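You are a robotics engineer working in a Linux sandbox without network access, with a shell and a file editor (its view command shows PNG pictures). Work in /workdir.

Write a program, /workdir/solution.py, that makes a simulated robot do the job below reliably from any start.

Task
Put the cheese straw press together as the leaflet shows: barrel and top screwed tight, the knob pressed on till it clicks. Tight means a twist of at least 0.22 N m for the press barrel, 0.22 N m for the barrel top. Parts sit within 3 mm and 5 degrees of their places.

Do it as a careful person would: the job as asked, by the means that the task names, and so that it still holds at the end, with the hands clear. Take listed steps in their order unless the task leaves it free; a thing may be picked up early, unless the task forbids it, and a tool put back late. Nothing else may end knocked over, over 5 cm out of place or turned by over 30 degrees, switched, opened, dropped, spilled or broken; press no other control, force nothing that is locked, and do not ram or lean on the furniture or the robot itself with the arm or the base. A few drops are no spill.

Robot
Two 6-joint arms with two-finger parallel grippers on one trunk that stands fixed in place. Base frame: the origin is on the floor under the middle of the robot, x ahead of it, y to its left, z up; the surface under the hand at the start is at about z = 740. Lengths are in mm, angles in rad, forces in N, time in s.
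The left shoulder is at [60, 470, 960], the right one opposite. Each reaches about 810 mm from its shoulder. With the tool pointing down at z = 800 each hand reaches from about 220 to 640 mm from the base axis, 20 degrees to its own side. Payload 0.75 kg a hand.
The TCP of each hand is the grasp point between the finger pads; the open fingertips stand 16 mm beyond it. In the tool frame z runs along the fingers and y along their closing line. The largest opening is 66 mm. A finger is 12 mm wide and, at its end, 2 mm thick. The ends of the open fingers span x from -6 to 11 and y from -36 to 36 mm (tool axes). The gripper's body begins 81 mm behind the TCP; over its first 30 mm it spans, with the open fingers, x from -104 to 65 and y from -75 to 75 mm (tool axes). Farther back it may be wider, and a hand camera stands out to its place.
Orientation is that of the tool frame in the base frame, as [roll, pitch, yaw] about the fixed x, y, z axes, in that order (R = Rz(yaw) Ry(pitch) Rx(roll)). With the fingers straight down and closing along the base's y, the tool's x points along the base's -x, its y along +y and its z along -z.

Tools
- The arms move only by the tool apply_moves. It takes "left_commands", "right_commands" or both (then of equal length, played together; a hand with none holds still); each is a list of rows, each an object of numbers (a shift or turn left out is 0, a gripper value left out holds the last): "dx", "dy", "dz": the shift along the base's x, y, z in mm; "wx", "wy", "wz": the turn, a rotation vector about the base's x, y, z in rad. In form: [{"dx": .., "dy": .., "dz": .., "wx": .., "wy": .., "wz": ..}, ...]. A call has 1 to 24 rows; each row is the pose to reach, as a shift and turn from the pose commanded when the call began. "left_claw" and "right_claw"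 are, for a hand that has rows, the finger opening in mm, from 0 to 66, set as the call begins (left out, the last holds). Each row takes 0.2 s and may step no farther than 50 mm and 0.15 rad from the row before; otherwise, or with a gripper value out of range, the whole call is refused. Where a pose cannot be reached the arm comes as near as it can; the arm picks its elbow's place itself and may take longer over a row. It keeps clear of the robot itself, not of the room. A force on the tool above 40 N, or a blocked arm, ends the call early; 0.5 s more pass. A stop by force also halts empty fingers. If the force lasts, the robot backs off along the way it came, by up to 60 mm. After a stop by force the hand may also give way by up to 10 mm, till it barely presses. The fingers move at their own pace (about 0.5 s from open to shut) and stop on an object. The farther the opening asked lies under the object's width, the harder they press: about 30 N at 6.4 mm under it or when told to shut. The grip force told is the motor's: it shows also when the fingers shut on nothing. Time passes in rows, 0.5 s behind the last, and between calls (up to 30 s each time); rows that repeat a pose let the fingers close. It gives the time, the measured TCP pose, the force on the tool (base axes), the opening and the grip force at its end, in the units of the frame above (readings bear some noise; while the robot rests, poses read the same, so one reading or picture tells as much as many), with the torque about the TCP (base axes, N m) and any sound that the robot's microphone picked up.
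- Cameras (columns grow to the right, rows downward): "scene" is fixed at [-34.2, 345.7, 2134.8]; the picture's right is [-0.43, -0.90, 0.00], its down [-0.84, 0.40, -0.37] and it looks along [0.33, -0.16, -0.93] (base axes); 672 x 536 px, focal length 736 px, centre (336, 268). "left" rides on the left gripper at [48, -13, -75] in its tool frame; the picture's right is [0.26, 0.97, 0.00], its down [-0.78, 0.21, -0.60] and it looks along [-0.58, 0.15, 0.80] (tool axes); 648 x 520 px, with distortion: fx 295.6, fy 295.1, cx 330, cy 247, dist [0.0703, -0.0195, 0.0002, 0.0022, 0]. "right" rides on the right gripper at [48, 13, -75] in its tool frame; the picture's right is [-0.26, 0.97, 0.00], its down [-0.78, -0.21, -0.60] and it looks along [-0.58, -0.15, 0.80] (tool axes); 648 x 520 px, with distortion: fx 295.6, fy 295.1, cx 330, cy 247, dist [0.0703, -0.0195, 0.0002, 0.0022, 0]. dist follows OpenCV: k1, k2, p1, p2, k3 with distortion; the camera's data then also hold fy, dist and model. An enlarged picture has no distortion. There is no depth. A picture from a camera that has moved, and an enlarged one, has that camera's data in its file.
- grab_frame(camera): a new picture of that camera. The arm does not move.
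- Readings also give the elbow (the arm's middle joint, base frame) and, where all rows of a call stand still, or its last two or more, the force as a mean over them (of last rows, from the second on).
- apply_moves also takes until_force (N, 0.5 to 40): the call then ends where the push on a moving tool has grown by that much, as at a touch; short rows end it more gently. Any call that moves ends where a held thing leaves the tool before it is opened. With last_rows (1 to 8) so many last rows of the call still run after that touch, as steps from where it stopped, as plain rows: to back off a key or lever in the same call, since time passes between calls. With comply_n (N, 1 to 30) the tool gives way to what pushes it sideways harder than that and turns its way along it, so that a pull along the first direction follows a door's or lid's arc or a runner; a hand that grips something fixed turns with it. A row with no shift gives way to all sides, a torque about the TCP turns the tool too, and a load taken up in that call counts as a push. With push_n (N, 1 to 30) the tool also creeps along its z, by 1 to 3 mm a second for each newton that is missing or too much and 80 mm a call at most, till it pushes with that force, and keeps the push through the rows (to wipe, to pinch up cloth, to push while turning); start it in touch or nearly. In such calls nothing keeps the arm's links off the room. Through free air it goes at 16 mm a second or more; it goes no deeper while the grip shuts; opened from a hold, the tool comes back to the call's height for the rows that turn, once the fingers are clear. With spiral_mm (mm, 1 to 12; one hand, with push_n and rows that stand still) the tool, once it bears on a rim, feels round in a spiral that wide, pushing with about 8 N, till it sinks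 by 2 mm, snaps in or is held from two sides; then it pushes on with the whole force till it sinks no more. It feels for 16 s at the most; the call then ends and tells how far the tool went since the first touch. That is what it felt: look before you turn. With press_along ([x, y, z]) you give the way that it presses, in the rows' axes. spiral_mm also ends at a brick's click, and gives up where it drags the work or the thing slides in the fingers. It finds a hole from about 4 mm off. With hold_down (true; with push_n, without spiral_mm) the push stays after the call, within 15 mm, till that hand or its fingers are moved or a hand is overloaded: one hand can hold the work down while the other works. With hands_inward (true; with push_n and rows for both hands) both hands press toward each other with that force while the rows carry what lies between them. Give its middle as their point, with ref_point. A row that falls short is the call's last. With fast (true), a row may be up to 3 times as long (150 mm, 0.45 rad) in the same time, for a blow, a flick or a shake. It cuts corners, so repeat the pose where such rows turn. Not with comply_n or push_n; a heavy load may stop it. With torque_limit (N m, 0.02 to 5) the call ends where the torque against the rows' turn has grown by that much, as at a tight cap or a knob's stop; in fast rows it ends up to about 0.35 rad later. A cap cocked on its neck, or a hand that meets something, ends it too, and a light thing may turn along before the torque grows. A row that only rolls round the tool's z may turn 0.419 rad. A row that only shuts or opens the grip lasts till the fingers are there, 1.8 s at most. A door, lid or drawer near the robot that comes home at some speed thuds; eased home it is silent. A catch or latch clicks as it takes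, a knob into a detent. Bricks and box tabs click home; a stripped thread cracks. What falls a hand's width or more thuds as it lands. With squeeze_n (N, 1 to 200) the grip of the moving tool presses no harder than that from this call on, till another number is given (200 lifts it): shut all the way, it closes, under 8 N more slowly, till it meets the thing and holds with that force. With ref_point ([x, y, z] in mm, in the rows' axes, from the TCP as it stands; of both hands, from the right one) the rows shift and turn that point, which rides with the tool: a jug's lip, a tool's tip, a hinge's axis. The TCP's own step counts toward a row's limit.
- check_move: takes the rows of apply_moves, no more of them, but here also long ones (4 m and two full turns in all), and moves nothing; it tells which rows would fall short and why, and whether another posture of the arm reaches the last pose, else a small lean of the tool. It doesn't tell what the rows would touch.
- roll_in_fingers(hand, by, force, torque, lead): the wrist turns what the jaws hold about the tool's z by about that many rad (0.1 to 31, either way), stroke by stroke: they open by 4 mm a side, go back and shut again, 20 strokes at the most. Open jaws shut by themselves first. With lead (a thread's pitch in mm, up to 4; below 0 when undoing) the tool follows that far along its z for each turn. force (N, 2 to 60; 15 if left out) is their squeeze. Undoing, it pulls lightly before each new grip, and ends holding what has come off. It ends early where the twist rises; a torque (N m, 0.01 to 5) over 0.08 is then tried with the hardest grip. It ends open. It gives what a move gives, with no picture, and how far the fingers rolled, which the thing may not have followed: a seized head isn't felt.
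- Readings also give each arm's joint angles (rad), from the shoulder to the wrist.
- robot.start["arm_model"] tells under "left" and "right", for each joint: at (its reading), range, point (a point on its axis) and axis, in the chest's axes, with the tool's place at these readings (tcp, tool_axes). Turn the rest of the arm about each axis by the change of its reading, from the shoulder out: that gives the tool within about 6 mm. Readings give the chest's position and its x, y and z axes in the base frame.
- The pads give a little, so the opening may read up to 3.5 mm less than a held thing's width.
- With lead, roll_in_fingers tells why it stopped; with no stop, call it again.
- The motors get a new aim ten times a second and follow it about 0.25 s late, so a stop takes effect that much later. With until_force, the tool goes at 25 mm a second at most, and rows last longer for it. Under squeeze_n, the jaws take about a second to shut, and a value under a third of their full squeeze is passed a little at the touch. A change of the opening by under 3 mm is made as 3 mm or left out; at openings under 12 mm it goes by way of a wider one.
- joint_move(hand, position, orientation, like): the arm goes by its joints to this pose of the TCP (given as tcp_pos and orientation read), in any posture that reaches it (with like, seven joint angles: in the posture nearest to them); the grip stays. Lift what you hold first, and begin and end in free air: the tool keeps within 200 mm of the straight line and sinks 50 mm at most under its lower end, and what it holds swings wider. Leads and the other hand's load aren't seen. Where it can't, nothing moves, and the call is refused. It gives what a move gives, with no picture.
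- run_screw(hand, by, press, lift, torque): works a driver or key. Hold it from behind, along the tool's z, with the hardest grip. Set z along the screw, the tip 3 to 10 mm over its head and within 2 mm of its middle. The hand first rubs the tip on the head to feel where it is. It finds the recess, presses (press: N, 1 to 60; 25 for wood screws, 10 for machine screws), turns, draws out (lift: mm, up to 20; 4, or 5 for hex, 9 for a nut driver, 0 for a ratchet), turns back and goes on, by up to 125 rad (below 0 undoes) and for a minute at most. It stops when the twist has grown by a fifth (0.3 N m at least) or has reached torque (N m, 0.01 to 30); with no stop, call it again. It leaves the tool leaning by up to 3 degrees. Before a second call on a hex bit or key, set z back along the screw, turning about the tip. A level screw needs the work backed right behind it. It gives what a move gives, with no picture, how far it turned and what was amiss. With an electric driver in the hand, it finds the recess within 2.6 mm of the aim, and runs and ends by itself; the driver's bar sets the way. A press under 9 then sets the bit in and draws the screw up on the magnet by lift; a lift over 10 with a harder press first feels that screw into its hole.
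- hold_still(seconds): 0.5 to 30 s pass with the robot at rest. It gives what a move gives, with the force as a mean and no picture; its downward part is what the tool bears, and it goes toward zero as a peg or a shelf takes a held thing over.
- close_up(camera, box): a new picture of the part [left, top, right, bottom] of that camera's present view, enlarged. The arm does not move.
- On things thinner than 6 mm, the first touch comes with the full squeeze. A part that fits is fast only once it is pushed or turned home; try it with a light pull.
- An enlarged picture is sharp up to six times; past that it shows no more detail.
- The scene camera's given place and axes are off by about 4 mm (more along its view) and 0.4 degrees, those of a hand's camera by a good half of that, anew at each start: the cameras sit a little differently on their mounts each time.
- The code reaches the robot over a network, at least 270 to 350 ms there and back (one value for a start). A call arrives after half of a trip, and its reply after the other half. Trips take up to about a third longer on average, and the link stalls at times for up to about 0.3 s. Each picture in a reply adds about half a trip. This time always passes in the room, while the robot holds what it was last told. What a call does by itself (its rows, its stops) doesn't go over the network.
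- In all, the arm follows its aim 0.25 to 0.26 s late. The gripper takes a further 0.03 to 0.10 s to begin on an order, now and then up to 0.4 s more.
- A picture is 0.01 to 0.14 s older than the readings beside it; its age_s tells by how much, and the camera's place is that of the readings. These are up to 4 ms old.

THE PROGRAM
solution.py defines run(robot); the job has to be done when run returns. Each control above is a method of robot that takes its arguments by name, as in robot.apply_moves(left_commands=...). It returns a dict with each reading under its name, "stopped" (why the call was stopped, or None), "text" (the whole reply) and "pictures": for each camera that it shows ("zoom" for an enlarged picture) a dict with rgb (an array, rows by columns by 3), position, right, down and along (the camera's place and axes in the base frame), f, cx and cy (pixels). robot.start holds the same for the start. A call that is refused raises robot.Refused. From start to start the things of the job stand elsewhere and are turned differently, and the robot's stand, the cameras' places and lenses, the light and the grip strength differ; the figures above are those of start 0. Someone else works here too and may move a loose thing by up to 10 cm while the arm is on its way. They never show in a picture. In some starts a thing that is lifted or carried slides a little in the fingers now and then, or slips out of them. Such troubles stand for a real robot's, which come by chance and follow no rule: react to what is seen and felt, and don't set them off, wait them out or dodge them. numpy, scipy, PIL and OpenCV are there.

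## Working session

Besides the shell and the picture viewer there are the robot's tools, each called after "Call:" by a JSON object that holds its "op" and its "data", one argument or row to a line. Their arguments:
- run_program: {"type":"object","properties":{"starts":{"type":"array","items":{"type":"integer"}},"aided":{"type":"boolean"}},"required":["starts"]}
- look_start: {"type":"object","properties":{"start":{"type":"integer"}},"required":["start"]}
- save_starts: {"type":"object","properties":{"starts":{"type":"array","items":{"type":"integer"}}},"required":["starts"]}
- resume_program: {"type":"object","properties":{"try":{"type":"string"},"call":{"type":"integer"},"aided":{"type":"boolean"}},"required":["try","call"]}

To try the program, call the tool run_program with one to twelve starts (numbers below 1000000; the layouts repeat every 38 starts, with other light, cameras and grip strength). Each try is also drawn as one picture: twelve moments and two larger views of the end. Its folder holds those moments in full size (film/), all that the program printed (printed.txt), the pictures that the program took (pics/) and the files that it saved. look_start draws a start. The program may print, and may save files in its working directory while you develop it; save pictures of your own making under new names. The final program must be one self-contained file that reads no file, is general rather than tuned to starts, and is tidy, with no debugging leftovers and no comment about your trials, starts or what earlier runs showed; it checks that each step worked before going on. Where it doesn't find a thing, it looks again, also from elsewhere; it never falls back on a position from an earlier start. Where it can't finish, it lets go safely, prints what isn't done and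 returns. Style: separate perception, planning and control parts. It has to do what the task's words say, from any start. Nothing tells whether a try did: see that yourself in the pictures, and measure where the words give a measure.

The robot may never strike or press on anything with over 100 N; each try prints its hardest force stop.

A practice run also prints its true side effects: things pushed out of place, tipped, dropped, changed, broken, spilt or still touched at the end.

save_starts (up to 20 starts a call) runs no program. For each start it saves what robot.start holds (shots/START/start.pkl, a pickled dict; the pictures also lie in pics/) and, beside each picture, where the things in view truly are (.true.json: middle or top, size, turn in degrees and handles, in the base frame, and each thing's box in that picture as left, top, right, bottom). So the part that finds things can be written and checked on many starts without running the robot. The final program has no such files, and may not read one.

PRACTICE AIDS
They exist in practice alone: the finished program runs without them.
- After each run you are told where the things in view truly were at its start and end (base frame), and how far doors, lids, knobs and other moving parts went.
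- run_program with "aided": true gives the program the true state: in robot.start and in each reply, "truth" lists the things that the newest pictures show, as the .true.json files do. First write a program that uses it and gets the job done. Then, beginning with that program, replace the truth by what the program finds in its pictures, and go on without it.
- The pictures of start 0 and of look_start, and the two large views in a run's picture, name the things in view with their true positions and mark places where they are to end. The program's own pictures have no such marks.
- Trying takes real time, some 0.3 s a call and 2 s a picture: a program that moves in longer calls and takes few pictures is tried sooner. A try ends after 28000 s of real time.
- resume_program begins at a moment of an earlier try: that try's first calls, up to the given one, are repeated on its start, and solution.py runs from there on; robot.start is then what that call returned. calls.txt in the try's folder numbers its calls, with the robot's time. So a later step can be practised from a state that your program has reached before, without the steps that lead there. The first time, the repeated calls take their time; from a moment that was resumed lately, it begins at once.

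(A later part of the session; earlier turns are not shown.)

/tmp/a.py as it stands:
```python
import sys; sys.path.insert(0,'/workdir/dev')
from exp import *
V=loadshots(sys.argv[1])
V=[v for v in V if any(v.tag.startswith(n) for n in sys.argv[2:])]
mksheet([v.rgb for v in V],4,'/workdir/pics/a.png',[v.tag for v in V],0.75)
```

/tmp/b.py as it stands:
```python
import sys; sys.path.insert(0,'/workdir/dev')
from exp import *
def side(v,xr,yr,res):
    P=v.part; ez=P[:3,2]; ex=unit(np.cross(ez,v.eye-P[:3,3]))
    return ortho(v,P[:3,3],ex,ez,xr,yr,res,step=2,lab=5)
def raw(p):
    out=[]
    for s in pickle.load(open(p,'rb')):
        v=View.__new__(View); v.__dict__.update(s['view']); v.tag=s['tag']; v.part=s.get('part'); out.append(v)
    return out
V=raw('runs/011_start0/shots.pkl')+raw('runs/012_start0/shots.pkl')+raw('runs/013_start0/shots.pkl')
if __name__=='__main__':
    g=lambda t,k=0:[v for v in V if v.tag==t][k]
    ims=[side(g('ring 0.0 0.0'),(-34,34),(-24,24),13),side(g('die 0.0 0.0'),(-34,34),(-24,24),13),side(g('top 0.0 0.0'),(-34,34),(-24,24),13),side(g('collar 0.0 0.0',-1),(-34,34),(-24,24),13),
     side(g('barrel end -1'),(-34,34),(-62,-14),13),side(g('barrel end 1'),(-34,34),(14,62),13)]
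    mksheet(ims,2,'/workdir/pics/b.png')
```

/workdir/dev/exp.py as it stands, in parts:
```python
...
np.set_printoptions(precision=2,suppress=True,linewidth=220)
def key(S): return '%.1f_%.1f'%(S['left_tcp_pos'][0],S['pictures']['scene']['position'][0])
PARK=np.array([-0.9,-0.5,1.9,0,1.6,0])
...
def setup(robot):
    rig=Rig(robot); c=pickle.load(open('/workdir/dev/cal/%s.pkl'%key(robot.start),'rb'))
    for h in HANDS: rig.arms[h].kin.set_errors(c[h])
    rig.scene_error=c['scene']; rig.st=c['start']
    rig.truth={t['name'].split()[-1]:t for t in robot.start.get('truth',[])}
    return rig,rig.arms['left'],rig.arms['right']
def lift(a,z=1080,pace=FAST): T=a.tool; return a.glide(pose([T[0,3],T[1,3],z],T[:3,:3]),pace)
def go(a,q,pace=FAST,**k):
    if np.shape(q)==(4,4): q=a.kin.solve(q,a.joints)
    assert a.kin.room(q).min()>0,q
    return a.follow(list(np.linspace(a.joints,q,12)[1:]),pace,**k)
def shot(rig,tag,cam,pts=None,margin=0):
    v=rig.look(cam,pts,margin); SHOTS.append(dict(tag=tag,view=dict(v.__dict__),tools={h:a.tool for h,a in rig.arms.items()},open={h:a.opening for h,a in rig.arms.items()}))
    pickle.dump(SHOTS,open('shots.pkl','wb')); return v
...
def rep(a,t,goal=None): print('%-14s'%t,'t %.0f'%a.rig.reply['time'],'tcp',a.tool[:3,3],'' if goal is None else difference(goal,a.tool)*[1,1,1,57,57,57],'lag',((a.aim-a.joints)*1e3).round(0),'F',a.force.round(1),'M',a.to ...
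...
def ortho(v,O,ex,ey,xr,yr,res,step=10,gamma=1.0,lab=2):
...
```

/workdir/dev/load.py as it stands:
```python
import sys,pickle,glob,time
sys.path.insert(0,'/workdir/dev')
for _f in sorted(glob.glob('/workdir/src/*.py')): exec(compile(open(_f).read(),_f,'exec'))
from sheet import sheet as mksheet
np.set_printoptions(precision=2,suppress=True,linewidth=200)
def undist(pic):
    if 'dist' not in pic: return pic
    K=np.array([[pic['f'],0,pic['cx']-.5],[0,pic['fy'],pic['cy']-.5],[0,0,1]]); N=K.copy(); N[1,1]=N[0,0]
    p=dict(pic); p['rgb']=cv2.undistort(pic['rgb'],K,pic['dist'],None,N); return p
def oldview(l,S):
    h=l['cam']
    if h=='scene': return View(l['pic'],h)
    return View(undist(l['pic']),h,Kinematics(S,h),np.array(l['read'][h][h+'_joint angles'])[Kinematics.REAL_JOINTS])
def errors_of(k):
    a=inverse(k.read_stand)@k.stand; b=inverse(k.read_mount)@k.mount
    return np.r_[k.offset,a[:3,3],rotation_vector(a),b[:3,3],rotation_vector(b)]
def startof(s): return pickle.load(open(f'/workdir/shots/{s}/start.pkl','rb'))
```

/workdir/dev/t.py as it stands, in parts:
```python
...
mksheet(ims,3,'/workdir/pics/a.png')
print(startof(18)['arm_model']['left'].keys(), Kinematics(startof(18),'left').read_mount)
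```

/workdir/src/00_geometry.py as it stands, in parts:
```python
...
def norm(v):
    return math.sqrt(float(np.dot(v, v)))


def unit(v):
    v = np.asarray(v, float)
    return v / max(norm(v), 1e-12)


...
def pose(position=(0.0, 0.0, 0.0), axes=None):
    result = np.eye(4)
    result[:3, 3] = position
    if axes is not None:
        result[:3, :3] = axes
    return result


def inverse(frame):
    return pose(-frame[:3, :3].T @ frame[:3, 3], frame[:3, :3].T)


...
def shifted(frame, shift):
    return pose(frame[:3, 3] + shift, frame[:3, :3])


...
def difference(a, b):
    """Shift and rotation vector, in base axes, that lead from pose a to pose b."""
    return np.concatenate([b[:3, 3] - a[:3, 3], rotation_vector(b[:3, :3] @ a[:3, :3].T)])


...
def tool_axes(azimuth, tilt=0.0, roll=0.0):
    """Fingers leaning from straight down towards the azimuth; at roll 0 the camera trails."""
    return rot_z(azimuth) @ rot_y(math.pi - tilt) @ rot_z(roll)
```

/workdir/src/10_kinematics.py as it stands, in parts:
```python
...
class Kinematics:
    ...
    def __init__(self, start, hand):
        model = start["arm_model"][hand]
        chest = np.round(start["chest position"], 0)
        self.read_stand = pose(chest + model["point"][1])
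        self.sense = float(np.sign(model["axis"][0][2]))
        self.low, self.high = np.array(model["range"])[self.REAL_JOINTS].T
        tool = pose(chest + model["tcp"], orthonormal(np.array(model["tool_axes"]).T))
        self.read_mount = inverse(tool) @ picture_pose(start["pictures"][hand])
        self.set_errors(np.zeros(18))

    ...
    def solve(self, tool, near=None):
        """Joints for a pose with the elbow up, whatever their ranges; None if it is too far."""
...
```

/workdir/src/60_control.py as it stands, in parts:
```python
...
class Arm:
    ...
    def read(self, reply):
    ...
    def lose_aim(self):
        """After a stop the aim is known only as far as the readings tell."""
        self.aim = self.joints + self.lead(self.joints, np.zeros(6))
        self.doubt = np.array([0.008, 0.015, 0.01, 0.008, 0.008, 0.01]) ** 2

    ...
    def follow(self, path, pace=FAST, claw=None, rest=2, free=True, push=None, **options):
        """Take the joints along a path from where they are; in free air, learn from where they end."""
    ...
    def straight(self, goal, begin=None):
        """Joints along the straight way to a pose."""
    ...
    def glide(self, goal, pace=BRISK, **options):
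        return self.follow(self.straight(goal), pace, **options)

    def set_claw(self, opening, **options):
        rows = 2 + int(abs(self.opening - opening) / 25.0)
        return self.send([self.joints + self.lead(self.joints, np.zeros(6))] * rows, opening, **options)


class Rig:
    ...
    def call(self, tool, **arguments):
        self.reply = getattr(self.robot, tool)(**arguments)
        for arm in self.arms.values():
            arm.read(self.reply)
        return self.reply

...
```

View /workdir/pics/a.png

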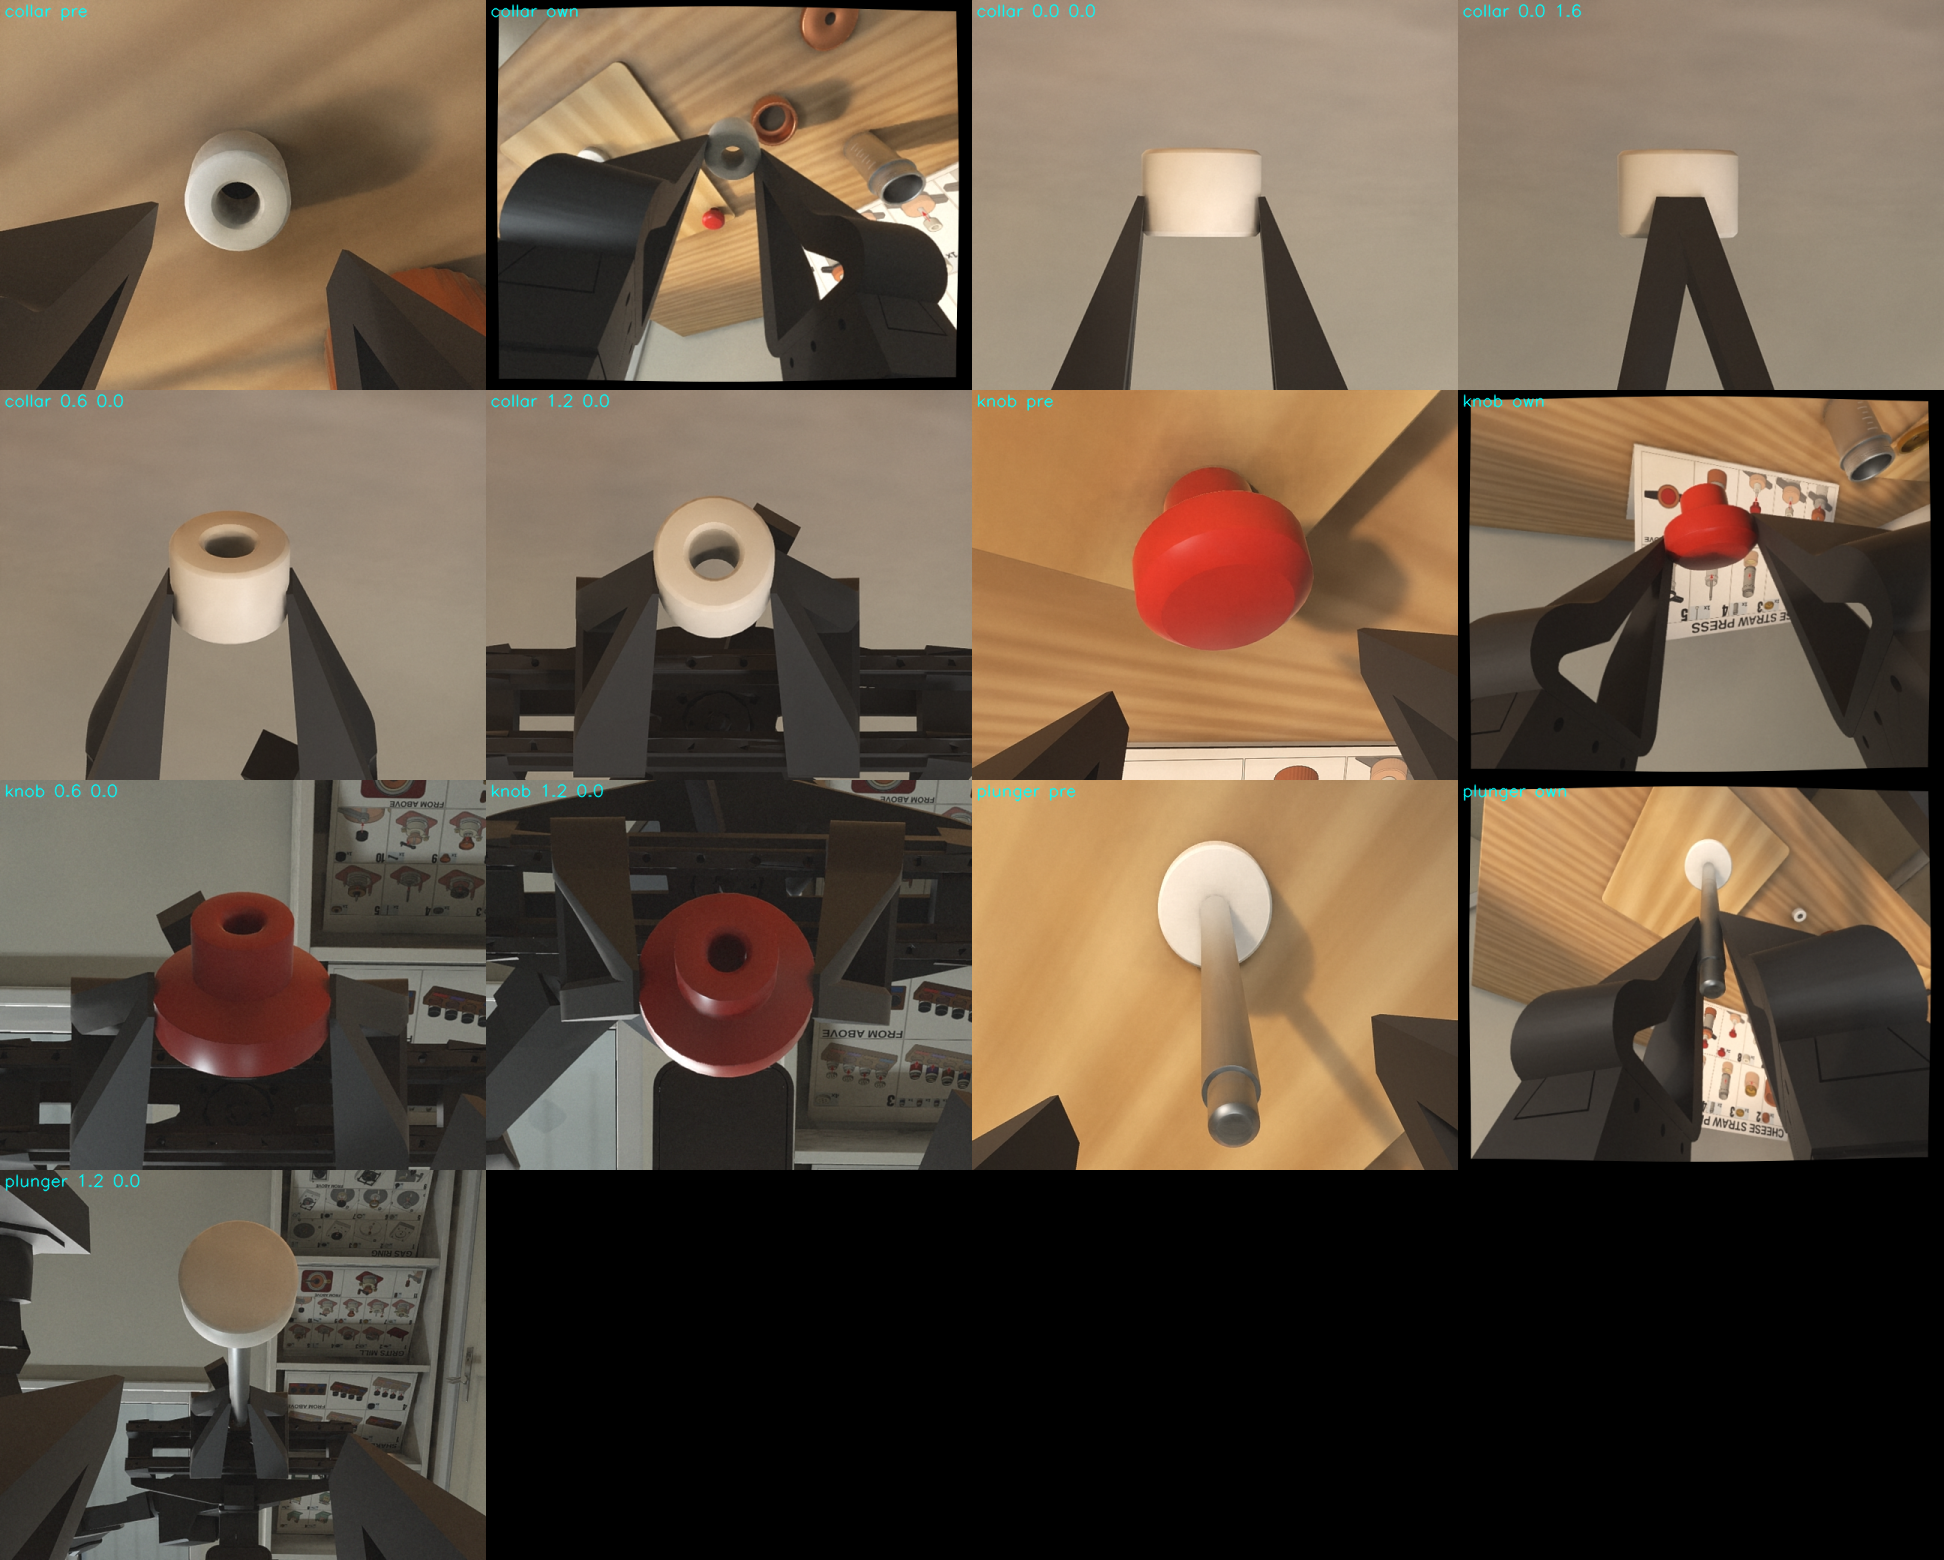

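View /workdir/pics/b.png

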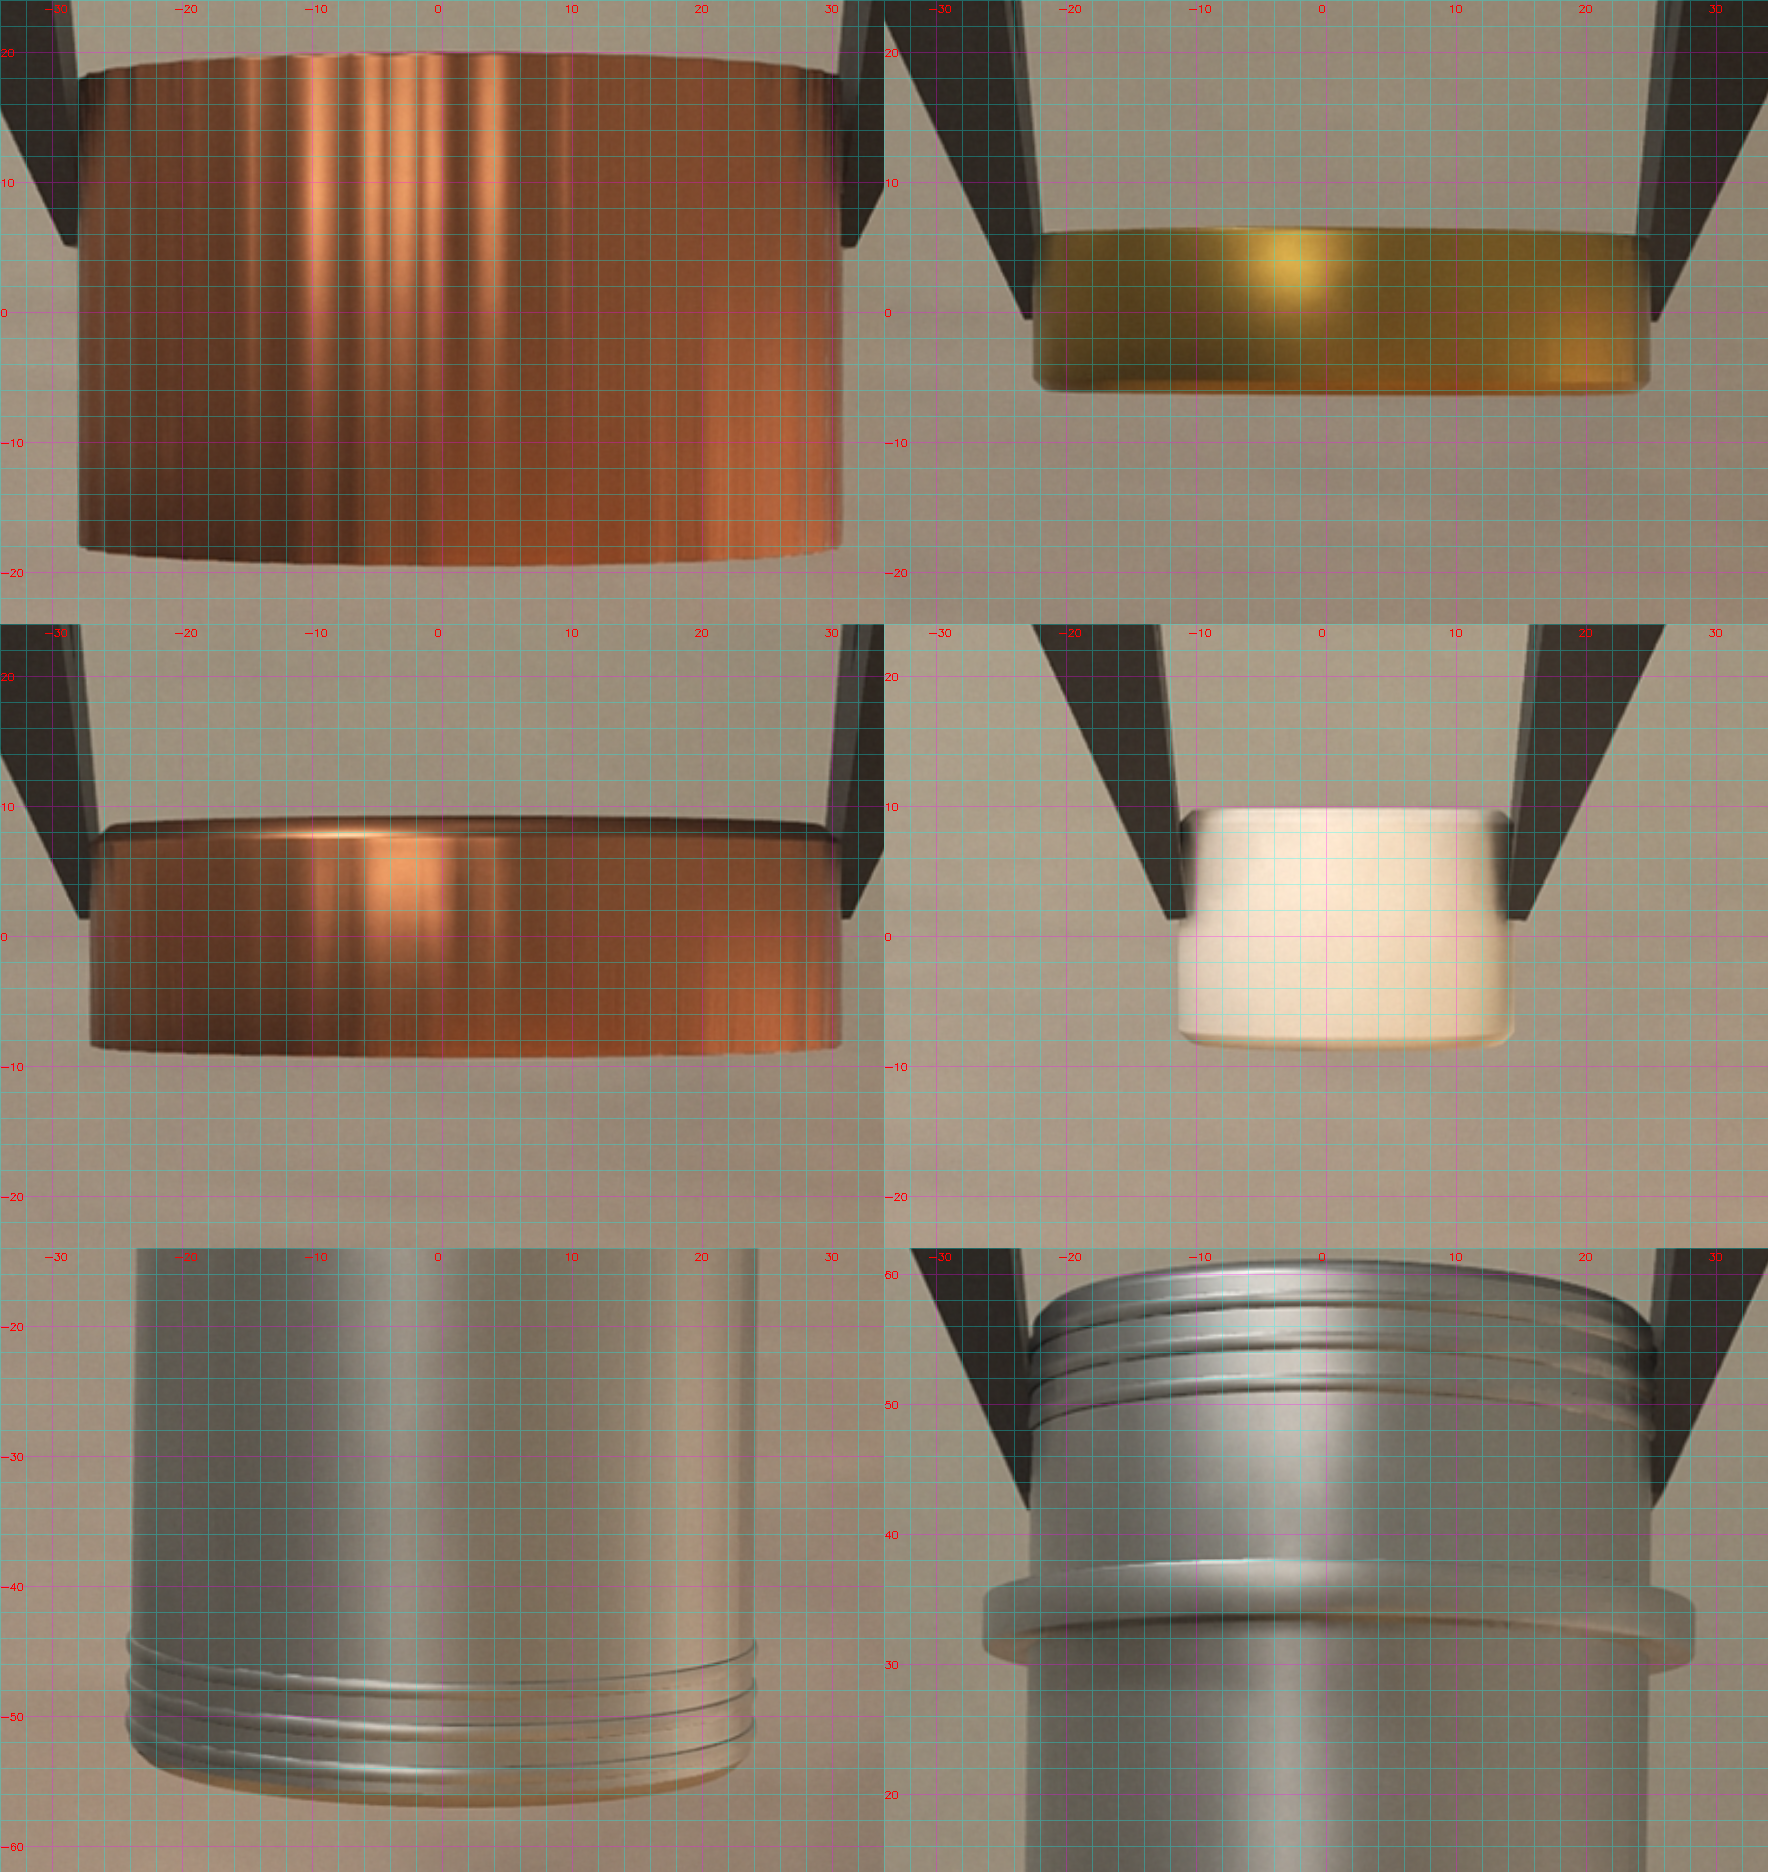

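```bash
cd /workdir
cp /tmp/b.py dev/portraits.py
cat >> dev/exp.py <<'E'
def high(a,P,z,ax):
    p=np.array([P[0],P[1],z]); d=unit((a.kin.shoulder-p)*[1,1,0])
    while a.kin.solve(pose(p-d*12,ax)) is None: p=p+d*5
    return pose(p,ax)
def down_axes(a,P,roll=0.,tilt=0.):
    d=P-a.kin.shoulder; return tool_axes(math.atan2(d[1],d[0]),tilt,roll)
def truth(rig,cam='scene'):
    rr=rig.robot.grab_frame(camera=cam)
    for t in rr['truth']: rig.truth[t['name'].split()[-1]]=t
    return rig.truth
def tr_s(rig,*names): return ' | '.join('%s %s yaw %s tilt %s'%(n,rig.truth[n]['centre'],rig.truth[n]['yaw'],rig.truth[n]['tilt']) for n in names)
def settle(a,G,tol=0.6,n=3,back=None):
    for k in range(n):
        e=difference(G,a.tool)
        if norm(e[:2])<tol and abs(e[2])<1.5: break
        if back is not None: a.follow(a.straight(shifted(G,back))+[a.kin.solve(G,a.joints)],SLOW)
        else: a.glide(G,SLOW)
def pick(A,name,depth,tilt=0.,roll=0.,tip=16):
    rig=A.rig
    for k in range(3):
        t=rig.truth[name]; P=np.array(t['centre']); top=t['foot_top_z'][1]
        ax=down_axes(A,P,roll,tilt)
        if name=='yoke':
            az=math.radians(t['yaw'])
            if math.cos(az)<0: az-=math.pi
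            ax=tool_axes(az)
        G=pose(np.array([P[0],P[1],top-depth])-ax@[2.5,0,tip],ax); w=min(66,t['size'][1]+14)
        if k==0: go(A,high(A,P,1000,ax),claw=w)
        A.glide(shifted(G,[0,0,60]),FAST,rest=0); A.glide(shifted(G,[0,0,depth+12]),BRISK); truth(rig,A.hand)
        if norm(np.array(rig.truth[name]['centre'])-P)>3: print('moved'); continue
        A.glide(G,SLOW); A.set_claw(0); A.set_claw(0); rep(A,'grip '+name,G)
        if A.opening>5: break
        A.set_claw(w); A.glide(shifted(G,[0,0,60])); truth(rig,A.hand)
    truth(rig,A.hand); P=np.array(rig.truth[name]['centre']); P[2]=rig.truth[name]['foot_top_z'][0]
    hold=inverse(A.tool)@pose(P); hold[1,3]=0 if abs(hold[1,3])<2 else hold[1,3]; print('hold',hold[:3,3])
    A.glide(shifted(A.tool,[0,0,40])); A.glide(high(A,P,930+top-740,ax),BRISK); A.hold=hold; A.w=w
    return hold
def over(A,foot,roll=0.,tilt=0.):
    ax=down_axes(A,np.array(foot),roll,tilt); return pose(foot-ax@A.hold[:3,3],ax)
def put(A,foot,tilt=0.,up=25):
    G=over(A,np.array(foot,float),0,tilt); go(A,high(A,foot,G[2,3]+170,G[:3,:3])); A.glide(shifted(G,[0,0,up]),FAST); A.glide(shifted(G,[0,0,-1]),SLOW); rep(A,'put',G)
    A.set_claw(A.w); A.glide(shifted(G,[0,0,50])); A.glide(high(A,foot,1020,G[:3,:3]))
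class Resumed:
    def __init__(s,robot,st): s.r=robot; s.start=dict(startof(st)); s.start.update({k:v for k,v in robot.start.items() if k not in('pictures','arm_model','chest position')})
    def __getattr__(s,n): return getattr(s.r,n)
def resume(robot,st):
    S=startof(st); rb=Resumed(robot,st); now=rb.start; rb.start=S; rig,L,R=setup(rb); rig.reply=now
    for a in (L,R): a.read(now); a.lose_aim()
    truth(rig); return rig,L,R
E
cat > solution.py <<'E'
import sys; sys.path.insert(0,'/workdir/dev')
from exp import *
def run(robot):
    rig,L,R=setup(robot)
    lift(R); lift(L)
    pick(R,'plunger',30); put(R,[300,-10,740]); go(R,PARK)
    pick(L,'ring',12); put(L,[385,60,740])
    pick(L,'die',4)
    truth(rig); C=np.array(rig.truth['ring']['centre'])*[1,1,0]; print(tr_s(rig,'ring','plunger'))
    G=over(L,C+[0,0,776]); go(L,shifted(G,[0,0,100])); L.glide(shifted(G,[0,0,15])); L.glide(shifted(G,[0,0,4]),SLOW); settle(L,shifted(G,[0,0,4]),back=[0,0,8]); rep(L,'over',G)
    shot(rig,'die over','left',C+[0,0,776],45)
    L.glide(shifted(G,[0,0,-6]),CREEP); rep(L,'in',G); shot(rig,'die in','left',C+[0,0,776],45); truth(rig,'left'); print(tr_s(rig,'ring','die'))
    L.set_claw(60); rep(L,'open',G); L.glide(shifted(G,[0,0,40])); shot(rig,'die dropped','left',C+[0,0,776],45); truth(rig,'left'); print(tr_s(rig,'ring','die'))
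    lift(L,1000)
    pick(L,'barrel',19)
    truth(rig); C=np.array(rig.truth['ring']['centre'])*[1,1,0]
    G=over(L,C+[0,0,776]); go(L,shifted(G,[0,0,100])); L.glide(shifted(G,[0,0,15])); L.glide(shifted(G,[0,0,4]),SLOW); settle(L,shifted(G,[0,0,4]),back=[0,0,8]); rep(L,'over',G)
    shot(rig,'barrel over','left',C+[0,0,776],45); truth(rig,'left'); print(tr_s(rig,'ring','barrel'))
    for z in (-1,-4,-7,-10):
        L.glide(shifted(G,[0,0,z]),CREEP); rep(L,'in %d'%z,G); truth(rig,'left'); print(tr_s(rig,'ring','barrel'))
        if L.force[2]>7: break
    shot(rig,'barrel in','left',C+[0,0,776],45)
    for k in range(3):
        r=rig.call('roll_in_fingers',hand='left',by=6.0,lead=3.0,torque=0.3,force=30); rep(L,'rolled',G); truth(rig,'left'); print(tr_s(rig,'ring','barrel','die'))
E
```

```text
(no output)
```

Call:
{"op": "run_program", "data": {
  "starts": [0],
  "aided": true
}}

```text
start 0: the program ran to its end; ended at 216 s after 92 calls; force stops 0; side effects: press plunger is still touched; picture: runs/014_start0/film.png
truly, at the start (base frame, mm): press foot ring middle [461.0, 154.0, 758.0], turned -87.0 degrees; star die middle [545.0, 423.0, 756.0], turned -83.0 degrees; plunger middle [382.0, -104.0, 832.0], turned -62.0 degrees; finger yoke middle [393.0, 593.0, 755.0], turned 165.0 degrees; stop collar middle [383.0, 134.0, 749.0], turned -165.0 degrees; press barrel middle [573.0, 252.0, 795.0], turned -56.0 degrees; barrel top middle [392.0, 252.0, 748.0], turned 139.0 degrees; palm knob middle [569.0, -10.0, 765.0], turned -165.0 degrees; maple board middle [450.0, -100.0, 745.0], turned -92.0 degrees; maple board middle [459.0, 514.0, 745.0], turned -74.0 degrees; leaflet middle [800.0, 235.0, 873.0], turned -81.0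 degrees
truly, at the end (base frame, mm): press foot ring middle [385.0, 58.0, 758.0], turned 115.0 degrees; star die middle [385.0, 58.0, 759.0], turned 89.0 degrees; plunger middle [224.0, -11.0, 803.0], turned -56.0 degrees; finger yoke middle [393.0, 593.0, 755.0], turned 165.0 degrees; stop collar middle [383.0, 134.0, 749.0], turned -165.0 degrees; press barrel middle [385.0, 58.0, 827.0], turned -54.0 degrees; barrel top middle [392.0, 252.0, 748.0], turned 139.0 degrees; palm knob middle [569.0, -10.0, 765.0], turned -165.0 degrees; maple board middle [450.0, -100.0, 745.0], turned -92.0 degrees; leaflet middle [800.0, 235.0, 873.0], turned -81.0 degrees
89  0.04  0.06  0.  ] lag [ -0. -27.  -5.   0.   2.   0.] F [ 0.6 -0.3  0. ] M [ 0.02 -0.03  0.02] open 46.5 30.5  
hold [  2.49   0.   107.89]
over           t 146 tcp [389.54  63.15 887.4 ] [-0.04  0.08  3.51  0.04 -0.2   0.16] lag [-1. -3.  0. -0. -0. -1.] F [ 0.7 -0.7  0.7] M [ 0.06  0.09 -0.01] open 46.5 29.7  
ring [388.0, 65.0, 758.0] yaw -102.0 tilt 0 | barrel [390.0, 67.0, 835.0] yaw -84.0 tilt 0
in -1          t 149 tcp [388.88  62.88 882.15] [-0.71 -0.2  -1.74 -0.2  -0.13  0.21] lag [-1. -1. -5.  2.  5. -6.] F [ 0.5 -0.5  0.6] M [0.12 0.03 0.  ] open 46.7 29.7  
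ring [389.0, 65.0, 758.0] yaw -102.0 tilt 0 | barrel [389.0, 66.0, 830.0] yaw -84.0 tilt 1
in -4          t 151 tcp [389.66  62.   881.34] [ 0.07 -1.08 -2.55 -0.11 -0.06  0.05] lag [ -1.  -5. -10.  -0.   4.  -4.] F [-5.3  5.4 -1. ] M [ 0.09 -0.02  0.01] open 46.7 29.9  
ring [389.0, 65.0, 758.0] yaw -102.0 tilt 1 | barrel [390.0, 66.0, 829.0] yaw -84.0 tilt 1
in -7          t 154 tcp [389.27  60.95 881.03] [-0.32 -2.12 -2.86 -0.55 -0.42 -0.18] lag [-2.  3.  4. -0.  0. -2.] F [ 0.9 -2.9 11. ] M [ 0.13 -0.05  0.01] open 46.5 29.7  
ring [389.0, 65.0, 758.0] yaw -102.0 tilt 0 | barrel [389.0, 65.0, 829.0] yaw -84.0 tilt 0
rolled         t 210 tcp [388.27  55.28 900.  ] [-1.31 -7.79 16.11 -0.05 -0.56 30.57] lag [ -14.    0.   74.    9.  -75. -555.] F [-0.3  0.5  0.4] M [-0.11  0.    0.  ] open 0.0 22.8 the grip shut on nothing ['fingers rolled: 5.76', 'strokes: 3', 'stopped: the grip shut on nothing']
ring [385.0, 58.0, 758.0] yaw 115.0 tilt 0 | barrel [385.0, 58.0, 827.0] yaw -54.0 tilt 0 | die [385.0, 58.0, 759.0] yaw 89.0 tilt 0
rolled         t 213 tcp [388.25  55.41 899.79] [-1.33 -7.67 15.89 -0.02 -0.52 30.58] lag [ -14.   -0.   74.    9.  -75. -555.] F [-0.9  0.7  0.2] M [-0.03 -0.04  0.02] open 0.0 22.5 the jaws are shut, and hold nothing ['fingers rolled: 0.0', 'strokes: 0', 'stopped: the jaws are shut, and hold nothing']
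ring [385.0, 58.0, 758.0] yaw 115.0 tilt 0 | barrel [385.0, 58.0, 827.0] yaw -54.0 tilt 0 | die [385.0, 58.0, 759.0] yaw 89.0 tilt 0
rolled         t 216 tcp [388.36  55.59 899.59] [-1.22 -7.48 15.69  0.05 -0.5  30.59] lag [ -13.   -1.   75.    9.  -76. -555.] F [-0.8  0.7  0.2] M [-0.02 -0.02 -0.03] open 0.0 23.0 the jaws are shut, and hold nothing ['fingers rolled: 0.0', 'strokes: 0', 'stopped: the jaws are shut, and hold nothing']
ring [385.0, 58.0, 758.0] yaw 115.0 tilt 0 | barrel [385.0, 58.0, 827.0] yaw -54.0 tilt 0 | die [385.0, 58.0, 759.0] yaw 89.0 tilt 0
```

```bash
cd /workdir; cat runs/014_start0/printed.txt | cut -c1-260 | head -30; tail -22 runs/014_start0/calls.txt | cut -c1-200; python /tmp/a.py runs/014_start0/shots.pkl ""
```

```text
grip plunger   t 16 tcp [ 383.76 -102.65  899.43] [ 0.1  -0.52 -0.57 -0.18  0.09 -0.02] lag [ -0. -24.  -5.   0.   2.   0.] F [-1.6 -1.  -0.3] M [ 0.04 -0.01 -0.05] open 8.7 29.7  
hold [  2.5    0.   149.44]
put            t 29 tcp [301.6   -5.05 895.64] [ 0.44  2.73  6.21  0.74 -0.47  0.1 ] lag [-2. -1.  5.  1. -3. -1.] F [ 1.5  3.5 15.6] M [-0.17  0.05 -0.01] open 8.7 29.9  
grip ring      t 55 tcp [462.07 153.17 779.2 ] [-0.91  0.7  -0.8   0.08  0.04 -0.01] lag [ -0. -26.  -6.  -0.   1.  -0.] F [ 1.9 -1.5  0. ] M [0.07 0.05 0.01] open 58.0 30.0  
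hold [ 1.12  0.   39.2 ]
put            t 67 tcp [385.31  58.7  779.39] [-0.39 -0.43  0.19 -0.18 -0.3  -0.25] lag [-4. -2. -5. -1.  2.  4.] F [ 0.5 -0.8  0.7] M [0.06 0.11 0.  ] open 58.0 29.6  
grip die       t 87 tcp [548.06 422.85 774.82] [ 0.57  0.07  0.82 -0.02 -0.12  0.04] lag [ -0. -25.  -6.   1.   1.  -0.] F [ 0.4 -0.2 -0.2] M [-0.01 -0.01 -0.01] open 46.3 30.5  
hold [ 2.2   0.   24.81]
ring [387.0, 62.0, 758.0] yaw -100.0 tilt 0 | plunger [224.0, -10.0, 803.0] yaw -53.0 tilt 54
over           t 107 tcp [387.19  60.9  803.75] [-1.2   0.6   2.94  0.08  0.3   0.1 ] lag [ 0. -4. -2. -0. -1. -3.] F [ 0.3 -0.6  0.9] M [ 0.09  0.07 -0.02] open 46.3 29.6  
in             t 110 tcp [387.8   61.29 794.14] [-0.59  1.   -6.67  0.3   0.09 -0.08] lag [-0. -4. -0. -1. -2. -0.] F [ 0.  -0.8  0.9] M [0.03 0.08 0.  ] open 46.3 29.7  
ring [388.0, 64.0, 758.0] yaw -102.0 tilt 0 | die [388.0, 65.0, 776.0] yaw -129.0 tilt 1
open           t 112 tcp [387.79  61.28 793.73] [-0.6   0.98 -7.08  0.23  0.04 -0.09] lag [ -0. -26.  -8.  -0.   5.   0.] F [ 2.6 -2.8 -1.6] M [0.08 0.03 0.05] open 60.3 0.1  
ring [388.0, 65.0, 758.0] yaw -102.0 tilt 0 | die [388.0, 65.0, 759.0] yaw -128.0 tilt 0
grip barrel    t 131 tcp [575.08 250.17 848.89] [-0.22 -0.87  1.89  0.04  0.06  0.  ] lag [ -0. -27.  -5.   0.   2.   0.] F [ 0.6 -0.3  0. ] M [ 0.02 -0.03  0.02] open 46.5 30.5  
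hold [  2.49   0.   107.89]
over           t 146 tcp [389.54  63.15 887.4 ] [-0.04  0.08  3.51  0.04 -0.2   0.16] lag [-1. -3.  0. -0. -0. -1.] F [ 0.7 -0.7  0.7] M [ 0.06  0.09 -0.01] open 46.5 29.7  
ring [388.0, 65.0, 758.0] yaw -102.0 tilt 0 | barrel [390.0, 67.0, 835.0] yaw -84.0 tilt 0
in -1          t 149 tcp [388.88  62.88 882.15] [-0.71 -0.2  -1.74 -0.2  -0.13  0.21] lag [-1. -1. -5.  2.  5. -6.] F [ 0.5 -0.5  0.6] M [0.12 0.03 0.  ] open 46.7 29.7  
ring [389.0, 65.0, 758.0] yaw -102.0 tilt 0 | barrel [389.0, 66.0, 830.0] yaw -84.0 tilt 1
in -4          t 151 tcp [389.66  62.   881.34] [ 0.07 -1.08 -2.55 -0.11 -0.06  0.05] lag [ -1.  -5. -10.  -0.   4.  -4.] F [-5.3  5.4 -1. ] M [ 0.09 -0.02  0.01] open 46.7 29.9  
ring [389.0, 65.0, 758.0] yaw -102.0 tilt 1 | barrel [390.0, 66.0, 829.0] yaw -84.0 tilt 1
in -7          t 154 tcp [389.27  60.95 881.03] [-0.32 -2.12 -2.86 -0.55 -0.42 -0.18] lag [-2.  3.  4. -0.  0. -2.] F [ 0.9 -2.9 11. ] M [ 0.13 -0.05  0.01] open 46.5 29.7  
ring [389.0, 65.0, 758.0] yaw -102.0 tilt 0 | barrel [389.0, 65.0, 829.0] yaw -84.0 tilt 0
rolled         t 210 tcp [388.27  55.28 900.  ] [-1.31 -7.79 16.11 -0.05 -0.56 30.57] lag [ -14.    0.   74.    9.  -75. -555.] F [-0.3  0.5  0.4] M [-0.11  0.    0.  ] open 0.0 22.8 the grip shut on nothing ['fingers rolled: 5.76', 'strokes: 3', 'stopped: the
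ring [385.0, 58.0, 758.0] yaw 115.0 tilt 0 | barrel [385.0, 58.0, 827.0] yaw -54.0 tilt 0 | die [385.0, 58.0, 759.0] yaw 89.0 tilt 0
rolled         t 213 tcp [388.25  55.41 899.79] [-1.33 -7.67 15.89 -0.02 -0.52 30.58] lag [ -14.   -0.   74.    9.  -75. -555.] F [-0.9  0.7  0.2] M [-0.03 -0.04  0.02] open 0.0 22.5 the jaws are shut, and hold nothing ['fingers rolled: 0.0', 'strokes: 0', 'st
ring [385.0, 58.0, 758.0] yaw 115.0 tilt 0 | barrel [385.0, 58.0, 827.0] yaw -54.0 tilt 0 | die [385.0, 58.0, 759.0] yaw 89.0 tilt 0
rolled         t 216 tcp [388.36  55.59 899.59] [-1.22 -7.48 15.69  0.05 -0.5  30.59] lag [ -13.   -1.   75.    9.  -76. -555.] F [-0.8  0.7  0.2] M [-0.02 -0.02 -0.03] open 0.0 23.0 the jaws are shut, and hold nothing ['fingers rolled: 0.0', 'strokes: 0', 'st
ring [385.0, 58.0, 758.0] yaw 115.0 tilt 0 | barrel [385.0, 58.0, 827.0] yaw -54.0 tilt 0 | die [385.0, 58.0, 759.0] yaw 89.0 tilt 0
71 133.0 s apply_moves
72 136.1 s apply_moves
73 136.4 s grab_frame
74 139.5 s apply_moves
75 141.9 s apply_moves
76 143.9 s apply_moves
77 146.0 s apply_moves
78 146.3 s close_up
79 146.7 s grab_frame
80 148.9 s apply_moves
81 149.2 s grab_frame
82 151.2 s apply_moves
83 151.4 s grab_frame
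84 153.6 s apply_moves
85 153.9 s grab_frame
86 154.4 s close_up
87 210.0 s roll_in_fingers
88 210.3 s grab_frame
89 212.7 s roll_in_fingers
90 213.0 s grab_frame
91 215.5 s roll_in_fingers
92 215.8 s grab_frame
```

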